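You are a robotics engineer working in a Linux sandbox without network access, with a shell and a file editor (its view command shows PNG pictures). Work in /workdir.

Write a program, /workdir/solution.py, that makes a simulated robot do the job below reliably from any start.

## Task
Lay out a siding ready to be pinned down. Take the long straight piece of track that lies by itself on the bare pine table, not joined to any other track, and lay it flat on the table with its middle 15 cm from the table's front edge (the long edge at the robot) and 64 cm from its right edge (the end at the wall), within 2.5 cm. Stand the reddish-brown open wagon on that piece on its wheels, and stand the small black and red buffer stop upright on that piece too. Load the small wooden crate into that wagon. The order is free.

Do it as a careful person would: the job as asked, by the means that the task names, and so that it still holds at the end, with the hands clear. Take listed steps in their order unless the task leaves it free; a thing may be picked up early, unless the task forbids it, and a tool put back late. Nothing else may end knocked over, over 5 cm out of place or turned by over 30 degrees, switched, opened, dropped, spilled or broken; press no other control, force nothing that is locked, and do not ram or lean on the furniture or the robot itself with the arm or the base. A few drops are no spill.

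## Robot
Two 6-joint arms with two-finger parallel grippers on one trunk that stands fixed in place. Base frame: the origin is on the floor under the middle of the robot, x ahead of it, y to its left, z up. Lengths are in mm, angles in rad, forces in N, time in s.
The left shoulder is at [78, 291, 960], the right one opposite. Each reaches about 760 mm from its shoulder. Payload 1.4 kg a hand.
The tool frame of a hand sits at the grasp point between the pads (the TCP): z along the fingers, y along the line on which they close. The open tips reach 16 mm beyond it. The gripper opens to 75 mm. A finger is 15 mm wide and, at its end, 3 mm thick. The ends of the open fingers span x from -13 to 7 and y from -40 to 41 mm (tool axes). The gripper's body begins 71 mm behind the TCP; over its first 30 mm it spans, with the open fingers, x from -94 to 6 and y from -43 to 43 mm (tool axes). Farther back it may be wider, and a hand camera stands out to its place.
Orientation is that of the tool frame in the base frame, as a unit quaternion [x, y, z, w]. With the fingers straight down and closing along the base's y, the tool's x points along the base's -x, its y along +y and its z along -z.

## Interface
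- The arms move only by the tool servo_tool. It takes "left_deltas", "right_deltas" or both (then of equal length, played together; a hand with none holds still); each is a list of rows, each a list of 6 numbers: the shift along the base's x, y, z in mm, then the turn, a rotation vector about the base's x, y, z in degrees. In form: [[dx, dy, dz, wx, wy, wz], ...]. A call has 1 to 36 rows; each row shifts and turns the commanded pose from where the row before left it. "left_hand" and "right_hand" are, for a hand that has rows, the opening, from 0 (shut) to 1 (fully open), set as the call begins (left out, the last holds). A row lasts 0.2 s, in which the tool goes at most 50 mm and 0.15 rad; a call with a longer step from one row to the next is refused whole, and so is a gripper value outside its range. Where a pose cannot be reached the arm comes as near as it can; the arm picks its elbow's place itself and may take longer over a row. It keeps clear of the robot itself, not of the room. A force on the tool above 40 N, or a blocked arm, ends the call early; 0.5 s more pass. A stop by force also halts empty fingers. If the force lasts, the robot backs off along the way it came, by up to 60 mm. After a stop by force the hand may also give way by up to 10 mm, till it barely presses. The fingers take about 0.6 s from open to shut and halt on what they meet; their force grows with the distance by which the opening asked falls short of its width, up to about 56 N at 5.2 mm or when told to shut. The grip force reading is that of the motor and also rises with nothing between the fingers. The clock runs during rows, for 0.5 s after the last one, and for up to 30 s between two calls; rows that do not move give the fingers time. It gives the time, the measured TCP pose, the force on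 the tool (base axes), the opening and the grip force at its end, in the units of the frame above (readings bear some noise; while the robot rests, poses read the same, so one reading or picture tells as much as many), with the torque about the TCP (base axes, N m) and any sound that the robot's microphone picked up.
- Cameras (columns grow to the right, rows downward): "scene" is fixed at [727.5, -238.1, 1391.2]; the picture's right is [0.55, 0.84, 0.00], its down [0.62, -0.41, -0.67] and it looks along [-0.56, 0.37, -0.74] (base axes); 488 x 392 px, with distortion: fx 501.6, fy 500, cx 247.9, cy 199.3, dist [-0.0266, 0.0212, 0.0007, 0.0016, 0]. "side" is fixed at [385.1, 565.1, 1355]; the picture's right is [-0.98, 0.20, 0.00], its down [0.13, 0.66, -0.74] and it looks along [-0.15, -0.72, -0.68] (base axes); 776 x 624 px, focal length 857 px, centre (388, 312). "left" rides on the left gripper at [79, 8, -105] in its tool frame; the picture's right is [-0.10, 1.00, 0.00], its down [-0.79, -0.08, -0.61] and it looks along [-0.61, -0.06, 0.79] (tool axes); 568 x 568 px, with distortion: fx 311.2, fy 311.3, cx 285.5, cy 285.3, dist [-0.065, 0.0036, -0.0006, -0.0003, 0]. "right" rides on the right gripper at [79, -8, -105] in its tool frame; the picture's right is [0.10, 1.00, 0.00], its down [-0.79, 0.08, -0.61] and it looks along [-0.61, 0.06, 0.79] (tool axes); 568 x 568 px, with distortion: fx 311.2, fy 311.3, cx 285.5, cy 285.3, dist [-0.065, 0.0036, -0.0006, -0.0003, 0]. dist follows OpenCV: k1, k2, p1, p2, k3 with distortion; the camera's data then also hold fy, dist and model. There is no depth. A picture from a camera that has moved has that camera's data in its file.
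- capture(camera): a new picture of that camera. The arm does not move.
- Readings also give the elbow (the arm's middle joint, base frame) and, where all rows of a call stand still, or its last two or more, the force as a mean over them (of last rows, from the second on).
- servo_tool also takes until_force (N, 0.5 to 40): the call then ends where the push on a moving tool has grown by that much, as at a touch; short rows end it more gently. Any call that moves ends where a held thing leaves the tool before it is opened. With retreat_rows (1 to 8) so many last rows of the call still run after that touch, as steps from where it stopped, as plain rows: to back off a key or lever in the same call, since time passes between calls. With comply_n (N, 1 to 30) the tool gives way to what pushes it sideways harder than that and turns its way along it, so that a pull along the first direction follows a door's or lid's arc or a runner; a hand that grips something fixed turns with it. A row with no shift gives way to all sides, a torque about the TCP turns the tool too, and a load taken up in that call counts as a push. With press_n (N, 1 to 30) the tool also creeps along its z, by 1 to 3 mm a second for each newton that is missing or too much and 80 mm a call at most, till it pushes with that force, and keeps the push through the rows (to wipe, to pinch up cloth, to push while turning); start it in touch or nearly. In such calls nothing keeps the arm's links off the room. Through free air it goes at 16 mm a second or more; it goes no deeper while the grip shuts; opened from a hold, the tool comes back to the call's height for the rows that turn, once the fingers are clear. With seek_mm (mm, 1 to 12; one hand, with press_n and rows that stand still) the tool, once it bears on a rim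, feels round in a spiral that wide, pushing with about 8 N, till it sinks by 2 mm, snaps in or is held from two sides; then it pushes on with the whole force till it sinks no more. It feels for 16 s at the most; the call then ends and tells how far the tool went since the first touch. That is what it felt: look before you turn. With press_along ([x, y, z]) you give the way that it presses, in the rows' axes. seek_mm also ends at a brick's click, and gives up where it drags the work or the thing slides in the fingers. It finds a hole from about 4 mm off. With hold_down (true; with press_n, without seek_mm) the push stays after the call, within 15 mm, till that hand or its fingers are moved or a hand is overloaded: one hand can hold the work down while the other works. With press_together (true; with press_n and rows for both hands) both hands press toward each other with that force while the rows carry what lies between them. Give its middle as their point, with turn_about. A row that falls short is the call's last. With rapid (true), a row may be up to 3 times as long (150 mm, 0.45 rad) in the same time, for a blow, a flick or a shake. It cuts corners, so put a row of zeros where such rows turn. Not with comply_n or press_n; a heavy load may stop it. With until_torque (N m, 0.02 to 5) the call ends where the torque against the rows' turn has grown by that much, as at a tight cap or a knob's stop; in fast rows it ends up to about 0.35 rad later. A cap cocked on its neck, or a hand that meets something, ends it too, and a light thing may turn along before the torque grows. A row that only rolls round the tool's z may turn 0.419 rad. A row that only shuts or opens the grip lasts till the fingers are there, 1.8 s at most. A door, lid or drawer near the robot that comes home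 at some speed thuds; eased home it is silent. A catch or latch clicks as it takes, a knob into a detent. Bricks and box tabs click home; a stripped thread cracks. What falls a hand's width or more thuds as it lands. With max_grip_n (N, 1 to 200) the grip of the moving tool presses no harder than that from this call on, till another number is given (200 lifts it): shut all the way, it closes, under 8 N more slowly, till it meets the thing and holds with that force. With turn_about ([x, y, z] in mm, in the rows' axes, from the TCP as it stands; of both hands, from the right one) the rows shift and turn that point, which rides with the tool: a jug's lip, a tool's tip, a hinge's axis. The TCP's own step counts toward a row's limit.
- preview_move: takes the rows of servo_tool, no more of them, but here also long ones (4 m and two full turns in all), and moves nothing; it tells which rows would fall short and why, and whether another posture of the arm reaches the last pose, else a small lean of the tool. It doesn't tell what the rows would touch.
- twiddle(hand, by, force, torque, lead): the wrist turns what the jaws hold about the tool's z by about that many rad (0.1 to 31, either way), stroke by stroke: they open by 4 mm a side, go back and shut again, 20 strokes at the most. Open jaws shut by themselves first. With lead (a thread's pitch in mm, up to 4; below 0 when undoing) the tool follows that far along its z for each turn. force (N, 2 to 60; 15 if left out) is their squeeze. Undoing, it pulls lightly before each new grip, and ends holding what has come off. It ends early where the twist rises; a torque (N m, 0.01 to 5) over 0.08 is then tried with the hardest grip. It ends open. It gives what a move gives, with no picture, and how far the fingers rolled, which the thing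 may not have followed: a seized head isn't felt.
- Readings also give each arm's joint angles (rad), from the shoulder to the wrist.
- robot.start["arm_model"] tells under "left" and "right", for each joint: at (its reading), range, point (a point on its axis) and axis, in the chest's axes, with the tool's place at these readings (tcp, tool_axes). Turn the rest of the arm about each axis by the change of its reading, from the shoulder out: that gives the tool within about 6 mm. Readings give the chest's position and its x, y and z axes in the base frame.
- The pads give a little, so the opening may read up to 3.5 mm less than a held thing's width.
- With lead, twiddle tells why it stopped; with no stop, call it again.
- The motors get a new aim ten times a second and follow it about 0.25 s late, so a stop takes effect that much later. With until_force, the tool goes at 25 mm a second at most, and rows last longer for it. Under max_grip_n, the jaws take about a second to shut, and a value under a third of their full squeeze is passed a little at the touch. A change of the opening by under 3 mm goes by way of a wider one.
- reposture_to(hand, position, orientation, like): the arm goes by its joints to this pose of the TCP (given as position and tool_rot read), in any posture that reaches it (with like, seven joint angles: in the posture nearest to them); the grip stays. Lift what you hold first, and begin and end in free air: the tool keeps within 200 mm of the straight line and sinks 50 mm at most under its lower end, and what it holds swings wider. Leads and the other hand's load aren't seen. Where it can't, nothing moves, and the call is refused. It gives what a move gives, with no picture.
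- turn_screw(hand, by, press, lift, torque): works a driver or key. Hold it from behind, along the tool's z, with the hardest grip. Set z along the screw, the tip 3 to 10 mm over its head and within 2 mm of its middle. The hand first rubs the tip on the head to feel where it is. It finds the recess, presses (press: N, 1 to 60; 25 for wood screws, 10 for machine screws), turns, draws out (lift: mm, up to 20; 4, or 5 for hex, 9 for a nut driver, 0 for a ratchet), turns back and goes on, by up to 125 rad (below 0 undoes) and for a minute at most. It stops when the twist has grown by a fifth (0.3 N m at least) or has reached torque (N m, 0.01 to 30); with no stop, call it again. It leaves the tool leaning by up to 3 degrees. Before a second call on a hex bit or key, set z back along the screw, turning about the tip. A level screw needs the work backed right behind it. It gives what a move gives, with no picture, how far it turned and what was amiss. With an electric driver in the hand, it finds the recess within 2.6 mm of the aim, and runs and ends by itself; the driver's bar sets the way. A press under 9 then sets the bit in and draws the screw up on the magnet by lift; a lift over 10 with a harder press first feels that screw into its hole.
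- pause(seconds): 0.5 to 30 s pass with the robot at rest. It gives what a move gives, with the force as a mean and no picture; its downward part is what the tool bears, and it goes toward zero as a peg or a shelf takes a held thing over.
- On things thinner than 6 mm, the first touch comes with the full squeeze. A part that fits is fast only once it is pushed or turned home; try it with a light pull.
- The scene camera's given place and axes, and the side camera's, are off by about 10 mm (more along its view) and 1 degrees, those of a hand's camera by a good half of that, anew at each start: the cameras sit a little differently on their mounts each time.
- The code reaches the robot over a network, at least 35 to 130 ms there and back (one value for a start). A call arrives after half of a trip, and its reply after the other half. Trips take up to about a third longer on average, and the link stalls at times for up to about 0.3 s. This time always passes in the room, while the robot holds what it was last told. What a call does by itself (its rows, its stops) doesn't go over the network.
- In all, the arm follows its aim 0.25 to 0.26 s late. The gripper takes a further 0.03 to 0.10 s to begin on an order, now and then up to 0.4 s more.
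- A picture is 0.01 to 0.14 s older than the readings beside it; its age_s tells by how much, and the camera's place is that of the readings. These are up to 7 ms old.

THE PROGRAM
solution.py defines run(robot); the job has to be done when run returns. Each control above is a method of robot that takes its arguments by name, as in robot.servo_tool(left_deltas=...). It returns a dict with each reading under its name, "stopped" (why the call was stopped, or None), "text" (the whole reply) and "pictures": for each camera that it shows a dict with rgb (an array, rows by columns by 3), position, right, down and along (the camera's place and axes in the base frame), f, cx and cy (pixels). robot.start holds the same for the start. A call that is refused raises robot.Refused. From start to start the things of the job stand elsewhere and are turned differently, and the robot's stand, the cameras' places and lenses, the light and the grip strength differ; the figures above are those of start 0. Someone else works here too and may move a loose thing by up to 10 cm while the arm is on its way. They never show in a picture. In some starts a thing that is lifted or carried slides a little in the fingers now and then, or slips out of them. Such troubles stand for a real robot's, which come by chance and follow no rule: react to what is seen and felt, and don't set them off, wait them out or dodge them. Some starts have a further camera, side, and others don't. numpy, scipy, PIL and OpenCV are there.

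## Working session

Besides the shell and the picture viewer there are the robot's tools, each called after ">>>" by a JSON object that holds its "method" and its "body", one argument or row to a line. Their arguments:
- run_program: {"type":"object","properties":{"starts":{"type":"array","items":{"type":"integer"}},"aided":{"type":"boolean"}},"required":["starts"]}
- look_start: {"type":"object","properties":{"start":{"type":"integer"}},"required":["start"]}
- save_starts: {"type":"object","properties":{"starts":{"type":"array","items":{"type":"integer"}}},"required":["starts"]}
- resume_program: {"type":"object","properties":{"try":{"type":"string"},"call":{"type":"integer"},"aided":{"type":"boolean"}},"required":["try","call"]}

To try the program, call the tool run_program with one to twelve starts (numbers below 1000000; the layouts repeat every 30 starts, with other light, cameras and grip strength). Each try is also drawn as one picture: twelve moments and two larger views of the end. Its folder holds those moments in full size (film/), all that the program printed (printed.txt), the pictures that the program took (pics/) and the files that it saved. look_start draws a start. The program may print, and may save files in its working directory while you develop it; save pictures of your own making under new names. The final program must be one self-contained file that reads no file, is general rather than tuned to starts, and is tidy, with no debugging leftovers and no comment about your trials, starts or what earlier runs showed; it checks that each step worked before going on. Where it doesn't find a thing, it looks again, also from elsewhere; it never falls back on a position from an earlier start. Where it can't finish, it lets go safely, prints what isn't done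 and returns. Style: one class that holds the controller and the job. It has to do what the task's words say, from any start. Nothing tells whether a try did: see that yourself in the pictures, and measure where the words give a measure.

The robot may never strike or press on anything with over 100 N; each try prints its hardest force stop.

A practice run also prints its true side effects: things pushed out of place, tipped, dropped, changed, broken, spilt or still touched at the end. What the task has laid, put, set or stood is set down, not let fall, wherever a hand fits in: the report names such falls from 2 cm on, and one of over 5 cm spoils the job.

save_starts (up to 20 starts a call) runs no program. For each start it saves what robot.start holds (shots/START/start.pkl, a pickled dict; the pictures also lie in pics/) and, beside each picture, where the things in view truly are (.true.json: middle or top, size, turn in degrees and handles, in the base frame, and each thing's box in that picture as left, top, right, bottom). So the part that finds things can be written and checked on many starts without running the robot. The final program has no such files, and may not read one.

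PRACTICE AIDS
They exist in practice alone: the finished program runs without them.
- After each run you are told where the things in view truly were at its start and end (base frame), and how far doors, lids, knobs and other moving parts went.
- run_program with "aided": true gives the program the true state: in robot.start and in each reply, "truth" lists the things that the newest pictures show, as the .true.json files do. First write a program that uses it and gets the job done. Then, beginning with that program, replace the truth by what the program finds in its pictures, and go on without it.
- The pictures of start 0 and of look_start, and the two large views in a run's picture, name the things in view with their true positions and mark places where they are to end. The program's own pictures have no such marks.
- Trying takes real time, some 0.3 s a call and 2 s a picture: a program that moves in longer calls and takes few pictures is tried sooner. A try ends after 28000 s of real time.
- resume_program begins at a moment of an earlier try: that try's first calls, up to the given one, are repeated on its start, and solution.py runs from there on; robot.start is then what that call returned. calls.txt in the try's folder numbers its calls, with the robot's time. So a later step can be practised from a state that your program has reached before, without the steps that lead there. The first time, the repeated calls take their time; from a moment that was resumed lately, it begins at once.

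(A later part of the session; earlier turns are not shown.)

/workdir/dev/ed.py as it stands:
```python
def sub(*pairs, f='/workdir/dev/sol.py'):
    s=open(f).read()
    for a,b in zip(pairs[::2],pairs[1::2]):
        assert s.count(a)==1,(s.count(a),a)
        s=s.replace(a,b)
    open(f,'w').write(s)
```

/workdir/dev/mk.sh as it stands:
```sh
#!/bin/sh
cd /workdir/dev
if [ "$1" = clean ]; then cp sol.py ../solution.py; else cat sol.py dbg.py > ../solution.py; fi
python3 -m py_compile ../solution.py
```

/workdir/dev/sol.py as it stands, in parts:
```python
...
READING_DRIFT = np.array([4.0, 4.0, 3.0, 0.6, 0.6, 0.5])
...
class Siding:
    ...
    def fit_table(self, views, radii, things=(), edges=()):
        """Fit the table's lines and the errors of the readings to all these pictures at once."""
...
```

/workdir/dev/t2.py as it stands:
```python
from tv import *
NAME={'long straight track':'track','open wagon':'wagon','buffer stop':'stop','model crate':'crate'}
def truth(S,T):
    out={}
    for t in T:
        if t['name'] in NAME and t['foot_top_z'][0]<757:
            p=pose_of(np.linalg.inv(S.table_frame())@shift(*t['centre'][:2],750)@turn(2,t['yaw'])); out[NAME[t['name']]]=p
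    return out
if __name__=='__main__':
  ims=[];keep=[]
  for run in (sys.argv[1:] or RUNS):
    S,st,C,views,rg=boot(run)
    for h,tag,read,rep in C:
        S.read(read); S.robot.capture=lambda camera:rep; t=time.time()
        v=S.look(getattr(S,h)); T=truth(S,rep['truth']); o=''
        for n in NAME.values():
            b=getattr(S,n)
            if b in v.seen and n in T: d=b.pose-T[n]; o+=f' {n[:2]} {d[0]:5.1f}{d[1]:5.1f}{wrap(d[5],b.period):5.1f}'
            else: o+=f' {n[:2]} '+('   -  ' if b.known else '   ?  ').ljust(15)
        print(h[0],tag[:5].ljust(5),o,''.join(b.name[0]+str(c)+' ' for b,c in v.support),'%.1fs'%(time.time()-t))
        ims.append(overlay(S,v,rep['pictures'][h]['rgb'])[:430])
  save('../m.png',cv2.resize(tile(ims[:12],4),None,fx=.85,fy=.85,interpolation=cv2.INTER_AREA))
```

```bash
cd /workdir && sed -n 860,1290p dev/sol.py
```

```text
        """Joint readings, a row's time apart, that lead the hand straight to a goal."""
        start, wanted = forward(arm, joints)[0], self.as_read(arm, goal)
        far = np.linalg.norm(difference(wanted, start)[3:]) > 30
        truly = inverse(arm, self.table_frame() @ goal[None], joints * [1, 1, 1, 1, 1, not far], 30)[0]
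        end = inverse(arm, displaced(forward(arm, truly)[0], -arm.offset - arm.slack), truly, 10)[0][0]
        reached = forward(arm, end)[0][:3, 3]
        if np.linalg.norm(reached - wanted[:3, 3]) > 15:
            raise Trouble(f"a place is out of the {arm.name} arm's reach")
        way = reached - start[:3, 3]
        count = int(np.ceil(max(np.linalg.norm(way) / pace, np.abs(end - joints).max() / 4, 1)))
        share = np.linspace(0, 1, count + 1)[1:, None]
        share -= 0.1 * np.sin(2 * np.pi * share)
        between = joints + share * (end - joints)
        hands = forward(arm, between)[0]
        hands[:, :3, 3] = start[:3, 3] + share * way
        return inverse(arm, hands, between, 6)[0]

    def move(self, arm, *goals, pace=28.0):
        """Go through hand frames in straight lines, leading each joint by its friction."""
        path = [arm.joints]
        for goal in goals:
            path.extend(self.route(arm, path[-1], goal, pace))
        commands = [arm.joints + arm.side * JOINT_PLAY]
        for before, after in zip(path, path[1:]):
            arm.side = np.clip(arm.side + (after - before) / 0.08, -1, 1)
            commands.append(after + arm.side * JOINT_PLAY)
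        tools = forward(arm, np.array(commands))[0] @ np.linalg.inv(HAND_IN_TOOL)
        rows = []
        for row in difference(tools[1:], tools[:-1]):
            parts = 1 + int(max(np.linalg.norm(row[:3]) / 49, np.linalg.norm(row[3:]) / 8.4))
            rows += [row / parts] * parts
        self.servo(arm, np.array(rows + [np.zeros(6)]))
        error = difference(forward(arm, path[-1])[0], arm.reading)
        if np.linalg.norm(error * [1, 1, 0.6, 2, 2, 2]) > 20:
            arm.failed.append(goals[-1])
            raise Trouble(f"the {arm.name} arm did not get where it was sent")

    def miss(self, arm, goal):
        """By how many mm the hand misses a goal; what counts most lies along the closing line."""
        error = pose_of(np.linalg.inv(goal) @ self.hand(arm))
        return np.linalg.norm(error * [0.4, 1, 0.5, 0.4, 0.2, 0.5])

    def settle(self, arm, goal, tolerance, pace=8.0):
        for _ in range(4):
            self.move(arm, goal, pace=pace)
            if self.miss(arm, goal) < tolerance:
                break

    def raised(self, arm, height):
        """The hand as it is, but at least that high."""
        hand = self.hand(arm)
        return shift(z=max(0, height - hand[2, 3])) @ hand

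    def park(self, arm):
        if not arm.parked:
            rest = np.linalg.inv(self.table_frame()) @ hand_frame(*PARKING[arm.name])
            self.move(arm, self.raised(arm, HOVER + 20), rest)
            arm.parked = True

    def travel(self, arm, goal):
        """Take an empty hand to a place above the things, with the other arm out of the way."""
        self.park(self.right if arm is self.left else self.left)
        arm.parked = False
        if np.linalg.norm((goal - self.hand(arm))[:2, 3]) > 100:
            self.move(arm, self.raised(arm, HOVER + 10), shift(z=25 * (goal[2, 3] < 100)) @ goal, goal)
        else:
            self.move(arm, self.raised(arm, HOVER), goal)

    # ------------------------------------------------------------ planning

    def effort(self, arm, hands, rise=45.0):
        """How awkward it is for an arm to reach these frames and to rise from them; inf if it can't."""
        cost, joints = 0, arm.home * [1, 1, 1, 1, 1, 0]
        high = shift(z=rise) @ hands
        for goals, rounds in ((self.table_frame() @ hands, 22), (self.table_frame() @ high, 6),
                              (self.as_read(arm, high), 6), (self.as_read(arm, hands), 6)):
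            joints, miss = inverse(arm, goals, joints, rounds)
            spare = np.minimum(joints - arm.limits[:, 0], arm.limits[:, 1] - joints).min(1)
            clear = (carry(goals, HAND_HULL)[..., ::2] - SHOULDER_PLATE).max(-1).min(-1)
            awkward = (ramp(joints[:, 2], 55, LEAST_ELBOW) ** 2 * 2 + ramp(spare, 18, 0) ** 2 * 4
                       + ramp(clear, 20, 0) * 2)
            cost = np.maximum(cost, np.where((miss < 0.5) & (spare > 0) & (clear > 0), awkward, np.inf))
        for failed in arm.failed:
            error = difference(hands, failed) * [1, 1, 0.2, 2, 2, 1]
            cost += 20 * ramp(np.linalg.norm(error, axis=1), 50, 20)
        return cost

    def room(self, points, *ignored):
        """For each set of points, how near it comes to the board or to a thing that isn't ignored."""
        board = Record(name="board", size=(600, 300, BOARD_HEIGHT),
                       pose=np.r_[self.board.pose[:2] + [-600, 300], 0, 0, 0, 0])
        others = [thing for thing in self.things if thing.known and not thing.held and thing not in ignored]
        return np.min([distance(points, other, True) for other in others + [board]], axis=(0, -1))

    def opening(self, hands, thing, bearer):
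        """For each hand the best gap to open to around a thing, and the cost of the tightness."""
        ignored = [thing, bearer, bearer and self.track]
        margins = np.array([3.0] if bearer is self.wagon else [10, 7, 5, 3.5, 2.5])
        gaps = thing.grips[0][3] + 2 * margins
        play = np.array([np.minimum(margin, self.room(carry(hands, finger_points(gap)), *ignored) + 1)
                         for margin, gap in zip(margins, gaps)])
        best = play.max(0)
        return gaps[play.argmax(0)], np.where(best < 2, np.inf, 12 * ramp(best, 7, 2) ** 2)

    def plan(self, thing, places):
        """The easiest arm, hold and place to move a thing by, or None."""
        if not places:
            return None
        targets = np.array([self.target(place) for place in places])
        bearer = places[0].on
        free = self.room(carry(targets, footprint(thing)), thing, bearer, bearer and self.track)
        place_cost = [place.cost for place in places] + np.where(free < 5, np.inf, 6 * ramp(free, 30, 5) ** 2)
        best = None
        for arm in self.arms:
            if thing.held:
                holds, gaps = np.linalg.inv(frame(thing.pose))[None], [FULL_GAP]
                hold_cost = np.array([0 if arm.load is thing else np.inf])
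            else:
                options = [(hand_frame(x, 0, z + 6 * abs(np.sin(np.radians(lean))), heading, lean),
                            cost + abs(lean) / (3 if thing is self.track else 8))
                           for x, z, heading, _, cost in thing.grips for lean in (0, 8, 16, 24, 32, 39, -10)]
                holds = np.array([hold for hold, _ in options])
                picks = frame(thing.pose) @ holds
                gaps, tight = self.opening(picks, thing, self.track if thing.pose[2] > 1 else None)
                detour = np.abs(difference(picks, self.hand(arm))[:, 5]) / 90
                hold_cost = [cost for _, cost in options] + tight + self.effort(arm, picks)
                hold_cost += 1.5 if arm.parked else np.minimum(detour, 1.5)
            pairs = [(i, j) for i in np.argsort(hold_cost)[:14] for j in np.argsort(place_cost)[:90]
                     if np.isfinite(hold_cost[i] + place_cost[j])]
            if not pairs:
                continue
            i, j = np.array(pairs).T
            drops = targets[j] @ holds[i]
            cost = hold_cost[i] + place_cost[j] + self.effort(arm, drops)
            swing = wrap(np.array([place.pose[5] for place in places]) - self.where(thing)[5]
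                         + (bearer.pose[5] if bearer else 0))
            cost += self.opening(drops, thing, bearer)[1] + np.abs(swing[j]) / 120
            if bearer:
                cost[np.abs(drops[:, :3, 1] @ frame(bearer.pose)[:3, 0]) > 0.5] = np.inf
            k = cost.argmin()
            if np.isfinite(cost[k]) and (best is None or cost[k] < best.cost):
                best = Record(cost=cost[k], arm=arm, hold=holds[i[k]], gap=gaps[i[k]], place=places[j[k]])
        return best

    @staticmethod
    def target(place):
        return frame(place.pose) if place.on is None else frame(place.on.pose) @ frame(place.pose)

    def places_for(self, thing):
        """Where a thing is to end: poses on what bears it, each with a cost."""
        def place(on, x, y, z, yaw, cost):
            return Record(on=on, pose=np.array([x, y, z, 0, 0, yaw], float), cost=cost)

        if thing is self.track:
            return [place(None, *self.goal, 0, 180 * np.round(self.where(thing)[5] / 180), 0)]
        if thing is self.crate:
            return [place(self.wagon, 0, 0, BED_HEIGHT, yaw, 0) for yaw in range(0, 360, 90)]
        if thing is self.stop:
            return [place(self.track, x, 0, RAIL_HEIGHT, yaw, (140 - abs(x)) / 25 + 3 * ((x > 0) == (yaw > 0)))
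                    for x in (-140, -115, -90, -60, 60, 90, 115, 140) for yaw in (0, 180)]
        xs = np.arange(-75, 76, 25)
        return [place(self.track, x, 0, RAIL_HEIGHT, yaw, abs(x) / 60) for x in xs for yaw in (0, 180)]

    def from_path(self, points):
        """How far each set of points is from the ground that the track has yet to cross."""
        start = self.track.pose * ON_TABLE
        way = np.r_[self.goal - start[:2], 0, 0, 0, wrap(-start[5], 180)] * (not self.track_laid())
        steps = [Record(name="track", size=(*self.track.size[:2], 100), pose=start + share * way)
                 for share in np.linspace(0, 1, 9)]
        return np.min([distance(points, step) for step in steps], axis=(0, -1))

    def places_aside(self, thing):
        """Places on the bare table where a thing can wait, clear of the track's way."""
        if thing is self.track:
            return [Record(on=None, pose=thing.taken_from, cost=0)]
        rows = (50, 85, (GOAL_FROM_FRONT + 15 + self.board.pose[1]) / 2)
        poses = np.array([[x, y, 0, 0, 0, yaw] for x in self.goal[0] + np.arange(-270, 121, 30)
                          for y in rows for yaw in range(0, 360, 45)])
        clear = self.from_path(carry(np.array([frame(pose) for pose in poses]), footprint(thing)))
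        now = self.where(thing)
        way, turned = np.linalg.norm(poses[:, :2] - now[:2], axis=1), wrap(poses[:, 5] - now[5])
        costs = (way / 70 + 4 * (poses[:, 5] % min(thing.period, 180) != 0)
                 + ramp(clear, 30, 14) * 3 + ramp(carry(self.table_frame(), poses[:, :3])[:, 0], 320, 270) * 6)
        if self.track_laid():
            costs += np.abs(poses[:, 0] - self.goal[0] + 50) / 30
        futile = (way < 25) & (np.abs(wrap(turned, min(thing.period, 180))) < 20) & (not thing.held)
        return [Record(on=None, pose=poses[i], cost=costs[i]) for i in np.flatnonzero((clear > 14) & ~futile)]

    def where(self, thing):
        """The pose of a thing on the table, also while it is held."""
        holder = [arm for arm in self.arms if arm.load is thing]
        return pose_of(self.hand(holder[0]) @ frame(thing.pose)) if holder else thing.pose

    def choose(self, thing, aside):
        """A plan to the thing's own place, or else, or if so told, to one where it can wait."""
        bearer = {self.wagon: self.track, self.stop: self.track, self.crate: self.wagon}.get(thing)
        plan = None
        if not aside and (bearer is None or bearer.known):
            plan = self.plan(thing, self.places_for(thing))
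        if plan is None and (thing.held or thing is not self.track):
            plan = self.plan(thing, self.places_aside(thing))
        return plan

    # ------------------------------------------------------------ picking and placing

    def approach(self, thing, aside):
        """Bring an open hand over a thing and plan anew by what it sees there, till the plan stands."""
        for attempt in range(5):
            plan = self.choose(thing, aside)
            if plan is None:
                raise Trouble(f"there is no way to take the {thing.name}")
            hover = frame(thing.pose) @ plan.hold
            hover[2, 3] = HOVER
            if attempt and self.miss(plan.arm, hover) < 20:
                return plan
            self.travel(plan.arm, hover)
            if thing not in self.look(plan.arm).seen:
                thing.known = False
                raise Trouble(f"the {thing.name} is not where it was")
        raise Trouble(f"the hand does not come to rest over the {thing.name}")

    def grasp(self, thing, plan):
        arm = plan.arm
        self.open_to(arm, plan.gap)
        above = thing.size[2] + 7 - plan.hold[2, 3]
        for height, tolerance in ((above, 2.0), (3 * (thing is self.track), 2.0)):
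            for _ in range(4):
                goal = shift(z=height) @ frame(thing.pose) @ plan.hold
                self.settle(arm, goal, 1.2)
                seen = thing in self.look(arm).seen
                miss = self.miss(arm, shift(z=height) @ frame(thing.pose) @ plan.hold)
                if miss > 20 or not seen:
                    raise Trouble(f"the {thing.name} has moved")
                if miss < tolerance:
                    break
        if thing is self.track:
            self.move(arm, shift(z=-3) @ frame(thing.pose) @ plan.hold, pace=3)
        inside = pose_of(np.linalg.inv(self.hand(arm)) @ frame(thing.pose))
        self.open_to(arm, 0, max_grip_n=thing.force)
        self.servo(arm, np.zeros((2, 6)))
        if abs(arm.gap - thing.grips[0][3] + 1) > 3.5:
            self.open_to(arm, max(plan.gap, arm.gap + 6))
            raise Trouble(f"the fingers did not close on the {thing.name}")
        inside[[1, 3, 5]] = 0, 0, 90 * np.round(inside[5] / 90)
        thing.taken_from, thing.pose, thing.grasped = thing.pose, inside.copy(), inside
        thing.held, thing.placed, arm.load = True, False, thing
        if thing is self.wagon and self.loaded(self.crate):
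            self.crate.known = False

    def let_go(self, arm):
        thing = arm.load
        thing.pose[:] = self.where(thing) * [1, 1, 1, 0, 0, 1]
        thing.held, arm.load = False, None
        return thing

    def holding_at(self, arm, target, height):
        """The hand frame that holds the load that high over a target."""
        return shift(z=height) @ target @ np.linalg.inv(frame(arm.load.pose))

    def bring(self, arm, target):
        """Carry the load over a target, as low as what lies on the way allows."""
        thing = arm.load
        points = np.r_[carry(frame(thing.pose), footprint(thing)), finger_points(arm.gap)]
        now = frame(self.where(thing) * ON_TABLE)
        for height in (18, 30, 42, 48):
            start, end = self.holding_at(arm, now, height), self.holding_at(arm, target, height - target[2, 3])
            readings = forward(arm, self.route(arm, self.route(arm, arm.joints, start, 100)[-1], end, 8))[0]
            hands = np.linalg.inv(self.table_frame()) @ displaced(readings, arm.offset + arm.slack)
            if height > target[2, 3] + 10 and self.room(carry(hands, points)).min() > 8.5:
                break
        self.settle(arm, start, 3)
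        self.look(arm)
        self.move(arm, self.holding_at(arm, target, height - target[2, 3]), pace=16)
        self.look(arm)

    def set_down(self, arm, place, aside):
        thing = arm.load
        for _ in range(4):
            target = self.target(place)
            self.bring(arm, target)
            bearer_there = place.on is None or place.on.known
            free = self.room(carry(self.target(place), footprint(thing)), place.on)
            if bearer_there and free > 3 and np.abs(self.target(place) - target)[:2, 3].max() < 15:
                break
            plan = self.choose(thing, aside)
            if plan is None:
                raise Trouble(f"the place for the {thing.name} is no longer free")
            place = plan.place
        tolerance = 3.0 if place.on is None else 1.1 if thing is self.wagon else 1.6
        above, lowest = 6.0, -2.5
        if place.on is self.wagon:
            rim = self.wagon.size[2] - BED_HEIGHT
            tips = carry(np.linalg.inv(frame(thing.pose)), finger_points(arm.gap))[:, 2].min()
            above, lowest = rim + 6, rim + 3 - tips
        for _ in range(6):
            self.settle(arm, self.holding_at(arm, self.target(place), above), 0.6 * tolerance, 5)
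            self.look(arm)
            miss = self.miss(arm, self.holding_at(arm, self.target(place), above))
            if miss > 12 or (place.on and not place.on.known):
                raise Trouble(f"the place for the {thing.name} has moved")
            if miss < tolerance:
                break
        self.move(arm, self.holding_at(arm, self.target(place), lowest), pace=2.5)
        self.release(arm, place.on)
        thing.pose[2] = self.target(place)[2, 3]

    def release(self, arm, bearer=None):
        gap = self.opening(self.hand(arm)[None], arm.load, bearer)[0][0]
        self.let_go(arm)
        self.open_to(arm, gap)
        self.move(arm, self.raised(arm, HOVER + 5), pace=8)

    def transfer(self, thing, aside=False):
        """Move a thing to its place or aside, and see how it stands there."""
        plan = self.choose(thing, aside) if thing.held else self.approach(thing, aside)
        if plan is None:
            raise Trouble(f"there is no place for the {thing.name}")
        if aside or thing.held or not self.stands(thing, strict=True):
            if not thing.held:
                self.grasp(thing, plan)
            self.set_down(plan.arm, plan.place, aside)
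            self.open_to(plan.arm, FULL_GAP)
            if thing is self.track:
                self.look_over([thing])
            elif thing not in self.look(plan.arm).seen:
                thing.known = False
        thing.placed = thing.known and self.stands(thing, strict=True)

    def recover(self):
        """After trouble, take the hands up and open those that hold nothing."""
        for arm in self.arms:
            if not arm.parked:
                self.move(arm, shift(z=10) @ self.raised(arm, 20 if arm.load else HOVER), pace=8)
                if not arm.load:
                    self.open_to(arm, FULL_GAP)

    def leave(self, arm):
        """Lower whatever is still held till it is borne, let go of it and clear the hand away."""
        if arm.load:
            depth = max(self.where(arm.load)[2], 0) + 2
            down = np.tile([0, 0, -2.0, 0, 0, 0], (int(min(depth / 2 + 1, 36)), 1))
            self.read(self.robot.servo_tool(**{arm.name + "_deltas": down.tolist()}, until_force=8))
            self.release(arm)
        self.park(arm)

    def attempt(self, action, *arguments):
        """Do something; tells whether it went without trouble."""
        try:
            action(*arguments)
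        except (Trouble, self.robot.Refused) as trouble:
            print("Trouble:", trouble)
            return False
        return True

    # ------------------------------------------------------------ the job

    def stands(self, thing, strict=False):
        """Whether a thing is where the job wants it. Strict is for a look from close by."""
        if thing is self.track:
            return (np.linalg.norm(thing.pose[:2] - self.goal) < (9 if strict else 18)
                    and abs(wrap(thing.pose[5], 180)) < 8)
        if thing is self.crate:
            return self.loaded(thing)
        x, y, _, _, _, yaw = relative(thing, self.track)
        if thing is self.stop:
            return abs(x) < 155 and abs(y) < (4 if strict else 6)
        return abs(x) < 135 and abs(y) + 19 * abs(np.sin(np.radians(yaw))) < (2 if strict else 4.5)

    def track_laid(self):
        return self.track.placed and self.stands(self.track)

    def undone(self):
        return [thing for thing in self.things if not self.loaded(thing)
                and not (thing.known and thing.placed and self.stands(thing))]

    def in_the_way(self):
        return [thing for thing in self.things[1:] if not self.loaded(thing)
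                and self.from_path(carry(frame(thing.pose), footprint(thing))) < 10]

    def step(self):
        """Do the next move of the job, or see that the job is done."""
        if self.goal is None:
            self.survey()
        for thing in self.things:
            if thing.held:
                self.transfer(thing, thing is not self.track and not self.track_laid())
        missing = [thing for thing in self.things if not thing.known]
        if missing:
            self.look_over(missing)
        if not self.undone() or (not self.track_laid() and not self.in_the_way()):
            self.look_over(self.things)
        if not self.undone():
            self.done = True
            return
        thing = self.undone()[0]
        movable = self.in_the_way() if thing is self.track else []
        if not movable and self.choose(thing, False) is None:
            movable = [other for other in self.things[1:] if other is not thing and not other.placed]
            movable = sorted(movable, key=lambda other: distance(other.pose[None, :3], thing)[0])[:1]
        if movable:
            plans = [self.choose(other, True) for other in movable]
            self.transfer(movable[int(np.argmin([plan.cost if plan else np.inf for plan in plans]))], True)
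        else:
            self.transfer(thing)

    def run(self):
        troubles = 0
        for _ in range(24):
            if not self.attempt(self.step):
                troubles += 1
                self.attempt(self.recover)
            if self.done or troubles > 8:
                break
        for arm in self.arms:
            self.attempt(self.leave, arm)
        if self.done:
            print("The siding is laid out.")
        else:
            print("Not done:", ", ".join(f"the {thing.name} is not in its place" for thing in self.undone())
                  or "the last check")


def run(robot):
    Siding(robot).run()
```

```bash
cd /workdir && cat dev/dbg.py dev/t12.py dev/ed.py dev/rl.py dev/crop.py; ls runs
```

```text
# ================= debugging wrapper =================
import pickle, time, traceback
_NAME={'long straight track':'track','open wagon':'wagon','buffer stop':'stop','model crate':'crate'}
def _overlay(S,view,rgb):
    im=rgb.copy(); im[view.hidden>0]=im[view.hidden>0]//8*7
    S.aim_view(view)
    def seg(T,a,b,col):
        P=carry(T,a+np.linspace(0,1,60)[:,None]*(b-a)); P=P[P[:,2]>25]
        if len(P)>1: cv2.polylines(im,[np.int32(np.clip(project(view,P),-2e3,2e3)*16)],False,col,1,cv2.LINE_AA,4)
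    for body in S.marks+list(S.things):
        if not body.known: continue
        T=S.to_camera(view,body); col=(0,255,255) if body in S.marks else (0,255,0) if body in view.seen else (255,0,255) if body.held else (255,255,255)
        for a,b,k in body.lines: seg(T,a,b,col)
        if body is not S.track:
            for c,k in body.parts:
                if carry(T,c)[:,2].min()>10:
                    for i,j in outline(view,T,c): seg(T,c[i],c[j],col)
    return im
def _plain(x,memo=None):
    memo={} if memo is None else memo
    if isinstance(x,Record):
        if id(x) not in memo:
            import types; memo[id(x)]=o=types.SimpleNamespace(); o.__dict__.update({k:_plain(v,memo) for k,v in x.__dict__.items()})
        return memo[id(x)]
    if isinstance(x,(list,tuple)): return type(x)(_plain(v,memo) for v in x)
    if isinstance(x,dict): return {k:_plain(v,memo) for k,v in x.items()}
    return x
class _Rec:
    def __init__(s,r): s.r=r; s.start=r.start; s.Refused=r.Refused; s.calls=[]; s.truth={}; s.clock=0; s.note(r.start)
    def note(s,rep):
        s.clock=rep.get('clock',s.clock) or s.clock; s.fresh={}
        for t in rep.get('truth') or []:
            if t['name'] in _NAME and not (t['name'][0]=='l' and t['centre'][1]>330): s.truth[_NAME[t['name']]]=s.fresh[_NAME[t['name']]]=t
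    def __getattr__(s,n):
        def f(**kw):
            rep=getattr(s.r,n)(**kw); s.note(rep); s.last=rep
            for p in (rep.get('pictures') or {}).values(): s.rgb=p['rgb']
            s.calls.append((n,kw,{'notes':[l for l in rep.get('text','').split('\n') if not l.startswith(('left_','right_','chest','clock','truth')) and 'joints allow' not in l]}|{k:({c:{a:b for a,b in p.items() if a!='rgb'} for c,p in v.items()} if k=='pictures' and v else v) for k,v in rep.items() if k!='text'}))
            return rep
        return f
class _Dbg(Siding):
    L=[]; ST={}
    def say(s,*a): s.L.append('%3d %5.0fs '%(len(s.robot.calls),s.robot.clock)+' '.join(map(str,a)))
    def f(s,a): return ' '.join('%.1f'%x for x in a)
    def take(s,arm,picture=None):
        v=super().take(arm,picture); v.rgb=picture['rgb'] if picture else s.robot.rgb; v.no=len(s.robot.calls); return v
    def dump(s,v): cv2.imwrite('ov_%03d.jpg'%v.no,_overlay(s,v,v.rgb)[...,::-1])
    def chart(s,views):
        r=super().chart(views)
        for v in views: s.dump(v)
        s.say('chart',r,'table',s.f(s.table),'seam/board/end/right',s.f([s.seam.pose[1],s.board.pose[1],s.board.pose[0],s.right_edge.pose[0]]),[t.name[:2] for t in s.things if t.known],'off',s.f(s.left.offset),'|',s.f(s.right.offset)); return r
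    def look(s,arm):
        s.ST[len(s.robot.calls)+1]=pickle.dumps(_plain(({k:x for k,x in s.__dict__.items() if k!='robot'},arm.name)))
        v=super().look(arm); s.dump(v); h=s.hand(arm); o=''
        for t in v.seen: o+=' %s(%s)'%(t.name[:2],s.f(t.pose[[0,1,5]]))
        if arm.load: o+=' HELD(%s)'%s.f(arm.load.pose-arm.load.grasped)+' at(%s)'%s.f(s.where(arm.load))
        s.say('  look',arm.name[0],'tip',s.f(h[:3,3]),o,''.join(b.name[0]+str(c) for b,c in v.support),'T',s.tr(arm.load.name if arm.load else None)); return v
    def tr(s,only=None):
        T=s.robot.truth; o=''
        if 'track' not in T: return ''
        k=T['track']; F=np.linalg.inv(shift(*k['centre'][:2],750)@turn(2,wrap(k['yaw']+45,180)-45))
        for n,t in s.robot.fresh.items():
            if only and (n[:2]==only[:2] or n=='stop' and only[0]=='b'):
                c=carry(F,np.array([t['centre']]))[0]; o+='%s rel %s yaw %.0f tilt %s'%(n,s.f(c),wrap(t['yaw']-k['yaw'],180),t['tilt'])
        return o
    def settle(s,arm,goal,tolerance,pace=8.0):
        n=len(s.robot.calls); super().settle(arm,goal,tolerance,pace); s.say('    settle x%d'%(len(s.robot.calls)-n),s.f(difference(goal,s.hand(arm))))
    def grasp(s,thing,plan):
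        p=pose_of(plan.hold); s.say('grasp',thing.name,plan.arm.name,'cost %.1f'%plan.cost,'hold',s.f(p),'gap',plan.gap,'to',plan.place.on and plan.place.on.name,s.f(plan.place.pose))
        super().grasp(thing,plan); s.say('  held gap',plan.arm.gap,s.f(thing.pose))
    def release(s,arm,bearer=None):
        s.say('  release at',s.f(s.where(arm.load)),'F',s.robot.last.get(arm.name+'_wrist_force')); super().release(arm,bearer)
    def transfer(s,thing,aside=False):
        s.say('TRANSFER',thing.name,'aside' if aside else '')
        try: super().transfer(thing,aside)
        except Trouble as e: s.say('TROUBLE',e); raise
        s.say('DONE',thing.name,'placed',thing.placed,'rel',s.f(relative(thing,s.track)),'goal',s.f(s.goal),'T',s.tr(thing.name))
    def look_over(s,w): s.say('look_over',[t.name for t in w]); super().look_over(w)
def run(robot):
    R=_Rec(robot); S=_Dbg(R); t=time.process_time()
    try: S.run()
    except Exception: print(traceback.format_exc()[-900:])
    finally:
        open('log.txt','w').write('\n'.join(S.L)+'\n'); pickle.dump((robot.start,R.calls),open('calls.pkl','wb')); pickle.dump(S.ST,open('states.pkl','wb'))
        print('calls',len(R.calls),'pics',sum(c[0]=='capture' for c in R.calls),'clock',R.clock,'cpu %.0f'%(time.process_time()-t))
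# offline two-stage chart on recorded surveys (first 10 captures)
from t8 import *
def chart(run,dump=None):
    st,V=views_of(run); S=Siding(Record(start=st)); S.table[:]=-45,150; views=[];rg=[]
    tr=[t for t in st['truth'] if t['name'][:4]=='long' and t['centre'][2]<755][0]['centre']; o=run[4:]
    for stage in (V[:4],V[4:10]):
        for no,cam,read,p,_ in stage:
            S.read(read); p=rgb(p); views.append(S.take(getattr(S,cam),p)); rg.append(p['rgb'])
        if len(views)==4:
            for a in S.arms: S.calibrate(a,[v for v in views if v.arm is a])
        t=time.process_time(); ok=S.chart(views)
        o+=' | %d seam %.1f board %.1f end %.0f ERR %.1f %.1f %s'%(ok,S.seam.pose[1],S.board.pose[1],S.right_edge.pose[0]-S.board.pose[0]-484,S.right_edge.pose[0]-S.track.pose[0]-670,S.track.pose[1]-70,''.join(t.name[0] for t in S.things if t.known))
    print(o,'%.0fs'%(time.process_time()-t),flush=True)
    if dump:
        save('/workdir/m.png',tile([cv2.resize(overlay(S,v,r)[:450],(380,300)) for v,r in zip(views,rg)],4))
        for v in views: print(v.arm.name[0],v.slack,v.eye)
        print(S.left.offset,S.right.offset)
    return S,views
if __name__=='__main__':
    if len(sys.argv)>2: chart(sys.argv[1],1)
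    else:
        from multiprocessing import Pool
        Pool(2).map(chart,[r.split('/')[-1] for r in sorted(glob.glob('/workdir/runs/%s*'%sys.argv[1]))],1)
def sub(*pairs, f='/workdir/dev/sol.py'):
    s=open(f).read()
    for a,b in zip(pairs[::2],pairs[1::2]):
        assert s.count(a)==1,(s.count(a),a)
        s=s.replace(a,b)
    open(f,'w').write(s)
# restore the state before a recorded look
import sys,pickle,glob,types,time
from sol import *
import sol
exec(open('/workdir/dev/dbg.py').read().split('class _Rec')[0])
np.set_printoptions(suppress=True,linewidth=200,precision=2)
_C={}
def load(run):
    if run not in _C:
        _C.clear(); D='/workdir/runs/'+run; st,calls=pickle.load(open(D+'/calls.pkl','rb'))
        fs=[f for f in sorted(glob.glob(D+'/pics/*.png')) if '/000_' not in f]
        _C[run]=st,calls,dict(zip([i+1 for i,c in enumerate(calls) if c[0]=='capture'],fs)),pickle.load(open(D+'/states.pkl','rb'))
    return _C[run]
def restore(run,no):
    st,calls,fs,ST=load(run); d,name=pickle.loads(ST[no]); S=Siding(Record(start=st)); memo={}
    old=list(d['arms'])+list(d['things'])+list(d['marks']); new=list(S.arms)+list(S.things)+list(S.marks)
    m={id(a):b for a,b in zip(old,new)}
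    for a,b in zip(old,new):
        for k,v in a.__dict__.items():
            if k not in ('parts','lines','grips','size','force','limits'): setattr(b,k,m.get(id(v),v))
    S.table[:]=d['table']; S.goal=d['goal']
    p=dict(calls[no-1][2]['pictures'][name],rgb=cv2.imread(fs[no])[...,::-1].copy())
    S.robot.capture=lambda camera:{'pictures':{camera:p}}; S.rgb=p['rgb']; S.truth=calls[no-1][2].get('truth')
    return S,getattr(S,name)
def show(ims,cols=3,sc=1):
    ims=[cv2.resize(i if i.ndim==3 else cv2.cvtColor(np.uint8(np.clip(i,0,1)*255),cv2.COLOR_GRAY2RGB),None,fx=sc,fy=sc) for i in ims]
    while len(ims)%cols: ims.append(ims[0]*0)
    cv2.imwrite('/workdir/m.png',np.vstack([np.hstack(ims[i:i+cols]) for i in range(0,len(ims),cols)])[...,::-1])
import sys,cv2,numpy as np
# crop.py RUN x0 y0 x1 y1 scale cols nos...
run=sys.argv[1]; x0,y0,x1,y1=map(int,sys.argv[2:6]); sc=float(sys.argv[6]); cols=int(sys.argv[7]); ims=[]
for n in sys.argv[8:]:
    im=cv2.imread('/workdir/runs/%s/ov_%03d.jpg'%(run,int(n)))[y0:y1,x0:x1]
    im=cv2.resize(im,None,fx=sc,fy=sc,interpolation=cv2.INTER_CUBIC); im=(255*(im/255.)**0.75).astype(np.uint8)
    cv2.putText(im,n,(4,16),0,0.55,(255,255,255),2); ims.append(im)
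while len(ims)%cols: ims.append(ims[0]*0)
cv2.imwrite('/workdir/m.png',np.vstack([np.hstack(ims[i:i+cols]) for i in range(0,len(ims),cols)]))
003_start0
004_start1
004_start12
004_start17
004_start2
004_start24
004_start26
004_start27
004_start5
005_start0
006_start0
007_start0
008_start0
009_start0
010_start0
010_start1
010_start2
010_start3
010_start4
010_start5
010_start6
010_start7
010_start8
010_start9
011_start3
012_start0
012_start3
012_start4
013_start4
014_start1
014_start2
014_start4
014_start5
014_start8
015_start0
015_start11
015_start14
015_start2
015_start5
015_start8
```

```bash
cd /workdir/dev && cat > p.py <<'EOF'
from ed import sub
sub("blocks += [(view.slack, 0, 0.7 * READING_DRIFT) for view in views]","blocks += [(view.slack, 0, 1.2 * READING_DRIFT) for view in views]",
    "support = self.fit_table(views, (12, 8, 4, 3), self.things)","support = self.fit_table(views, (12, 8, 4, 3, 3), self.things)")
EOF
python3 p.py && OMP_NUM_THREADS=1 python3 t12.py 015; cat t10.py | head -30; ./mk.sh
```

```text
start0 | 1 seam 164.2 board 275.1 end 10 ERR 11.2 -0.7 twbc | 1 seam 164.3 board 275.3 end 8 ERR 7.7 -0.6 twbc 14s
start11 | 1 seam 163.8 board 274.6 end 2 ERR 1.3 -0.9 twbc | 1 seam 164.0 board 274.9 end 4 ERR 3.4 -0.9 twbc 14s
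start14 | 1 seam 163.4 board 273.7 end 2 ERR -1.0 -1.0 twbc | 1 seam 163.6 board 274.3 end 2 ERR 1.1 -1.0 twbc 13s
start2 | 1 seam 164.3 board 275.4 end 3 ERR 3.7 -0.7 twbc | 1 seam 164.4 board 275.4 end 5 ERR 4.4 -0.6 twbc 14s
start5 | 1 seam 163.9 board 275.0 end 5 ERR 4.7 -0.9 twbc | 1 seam 164.3 board 275.4 end 6 ERR 5.6 -0.7 twbc 13s
start8 | 1 seam 163.4 board 273.1 end -57 ERR 0.0 -0.9 twbc | 1 seam 163.7 board 274.5 end 3 ERR 2.8 -1.0 twbc 13s
# offline chart test on recorded surveys
from t8 import *
from t2 import truth
def chart(run,sel,dump=None):
    st,V=views_of(run); S=Siding(Record(start=st)); S.table[:]=-45,150; views=[];rg=[]
    for no,cam,read,p,_ in V[sel]:
        S.read(read); p=rgb(p); views.append(S.take(getattr(S,cam),p)); rg.append(p['rgb'])
    for a in S.arms: S.calibrate(a,[v for v in views if v.arm is a])
    t=time.process_time(); ok=S.chart(views)
    tr=[t for t in st['truth'] if t['name'][:4]=='long' and t['centre'][2]<755][0]['centre']
    print(run[4:],ok,'tab %.1f %.0f'%(S.table[0]+45,S.table[1]-((tr[0]+tr[1])*.7071-70)),'seam %.1f board %.1f'%(S.seam.pose[1],S.board.pose[1]),'end %.0f'%(S.right_edge.pose[0]-S.board.pose[0]),'TRACK err %.1f %.1f'%(S.right_edge.pose[0]-S.track.pose[0]-670,S.track.pose[1]-70),''.join(t.name[0] for t in S.things if t.known),S.left.offset,S.right.offset,'%.0fs'%(time.process_time()-t))
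    if dump: save('/workdir/m.png',tile([cv2.resize(overlay(S,v,r),(470,470)) for v,r in zip(views,rg)],4))
if __name__=='__main__':
    if len(sys.argv)>2: chart(sys.argv[1],slice(int(sys.argv[2]),int(sys.argv[2])+4),1)
    else:
        for run in sorted(glob.glob('/workdir/runs/%s_*'%sys.argv[1])):
            for sel in (slice(0,4),slice(4,8)): chart(run.split('/')[-1],sel)
```

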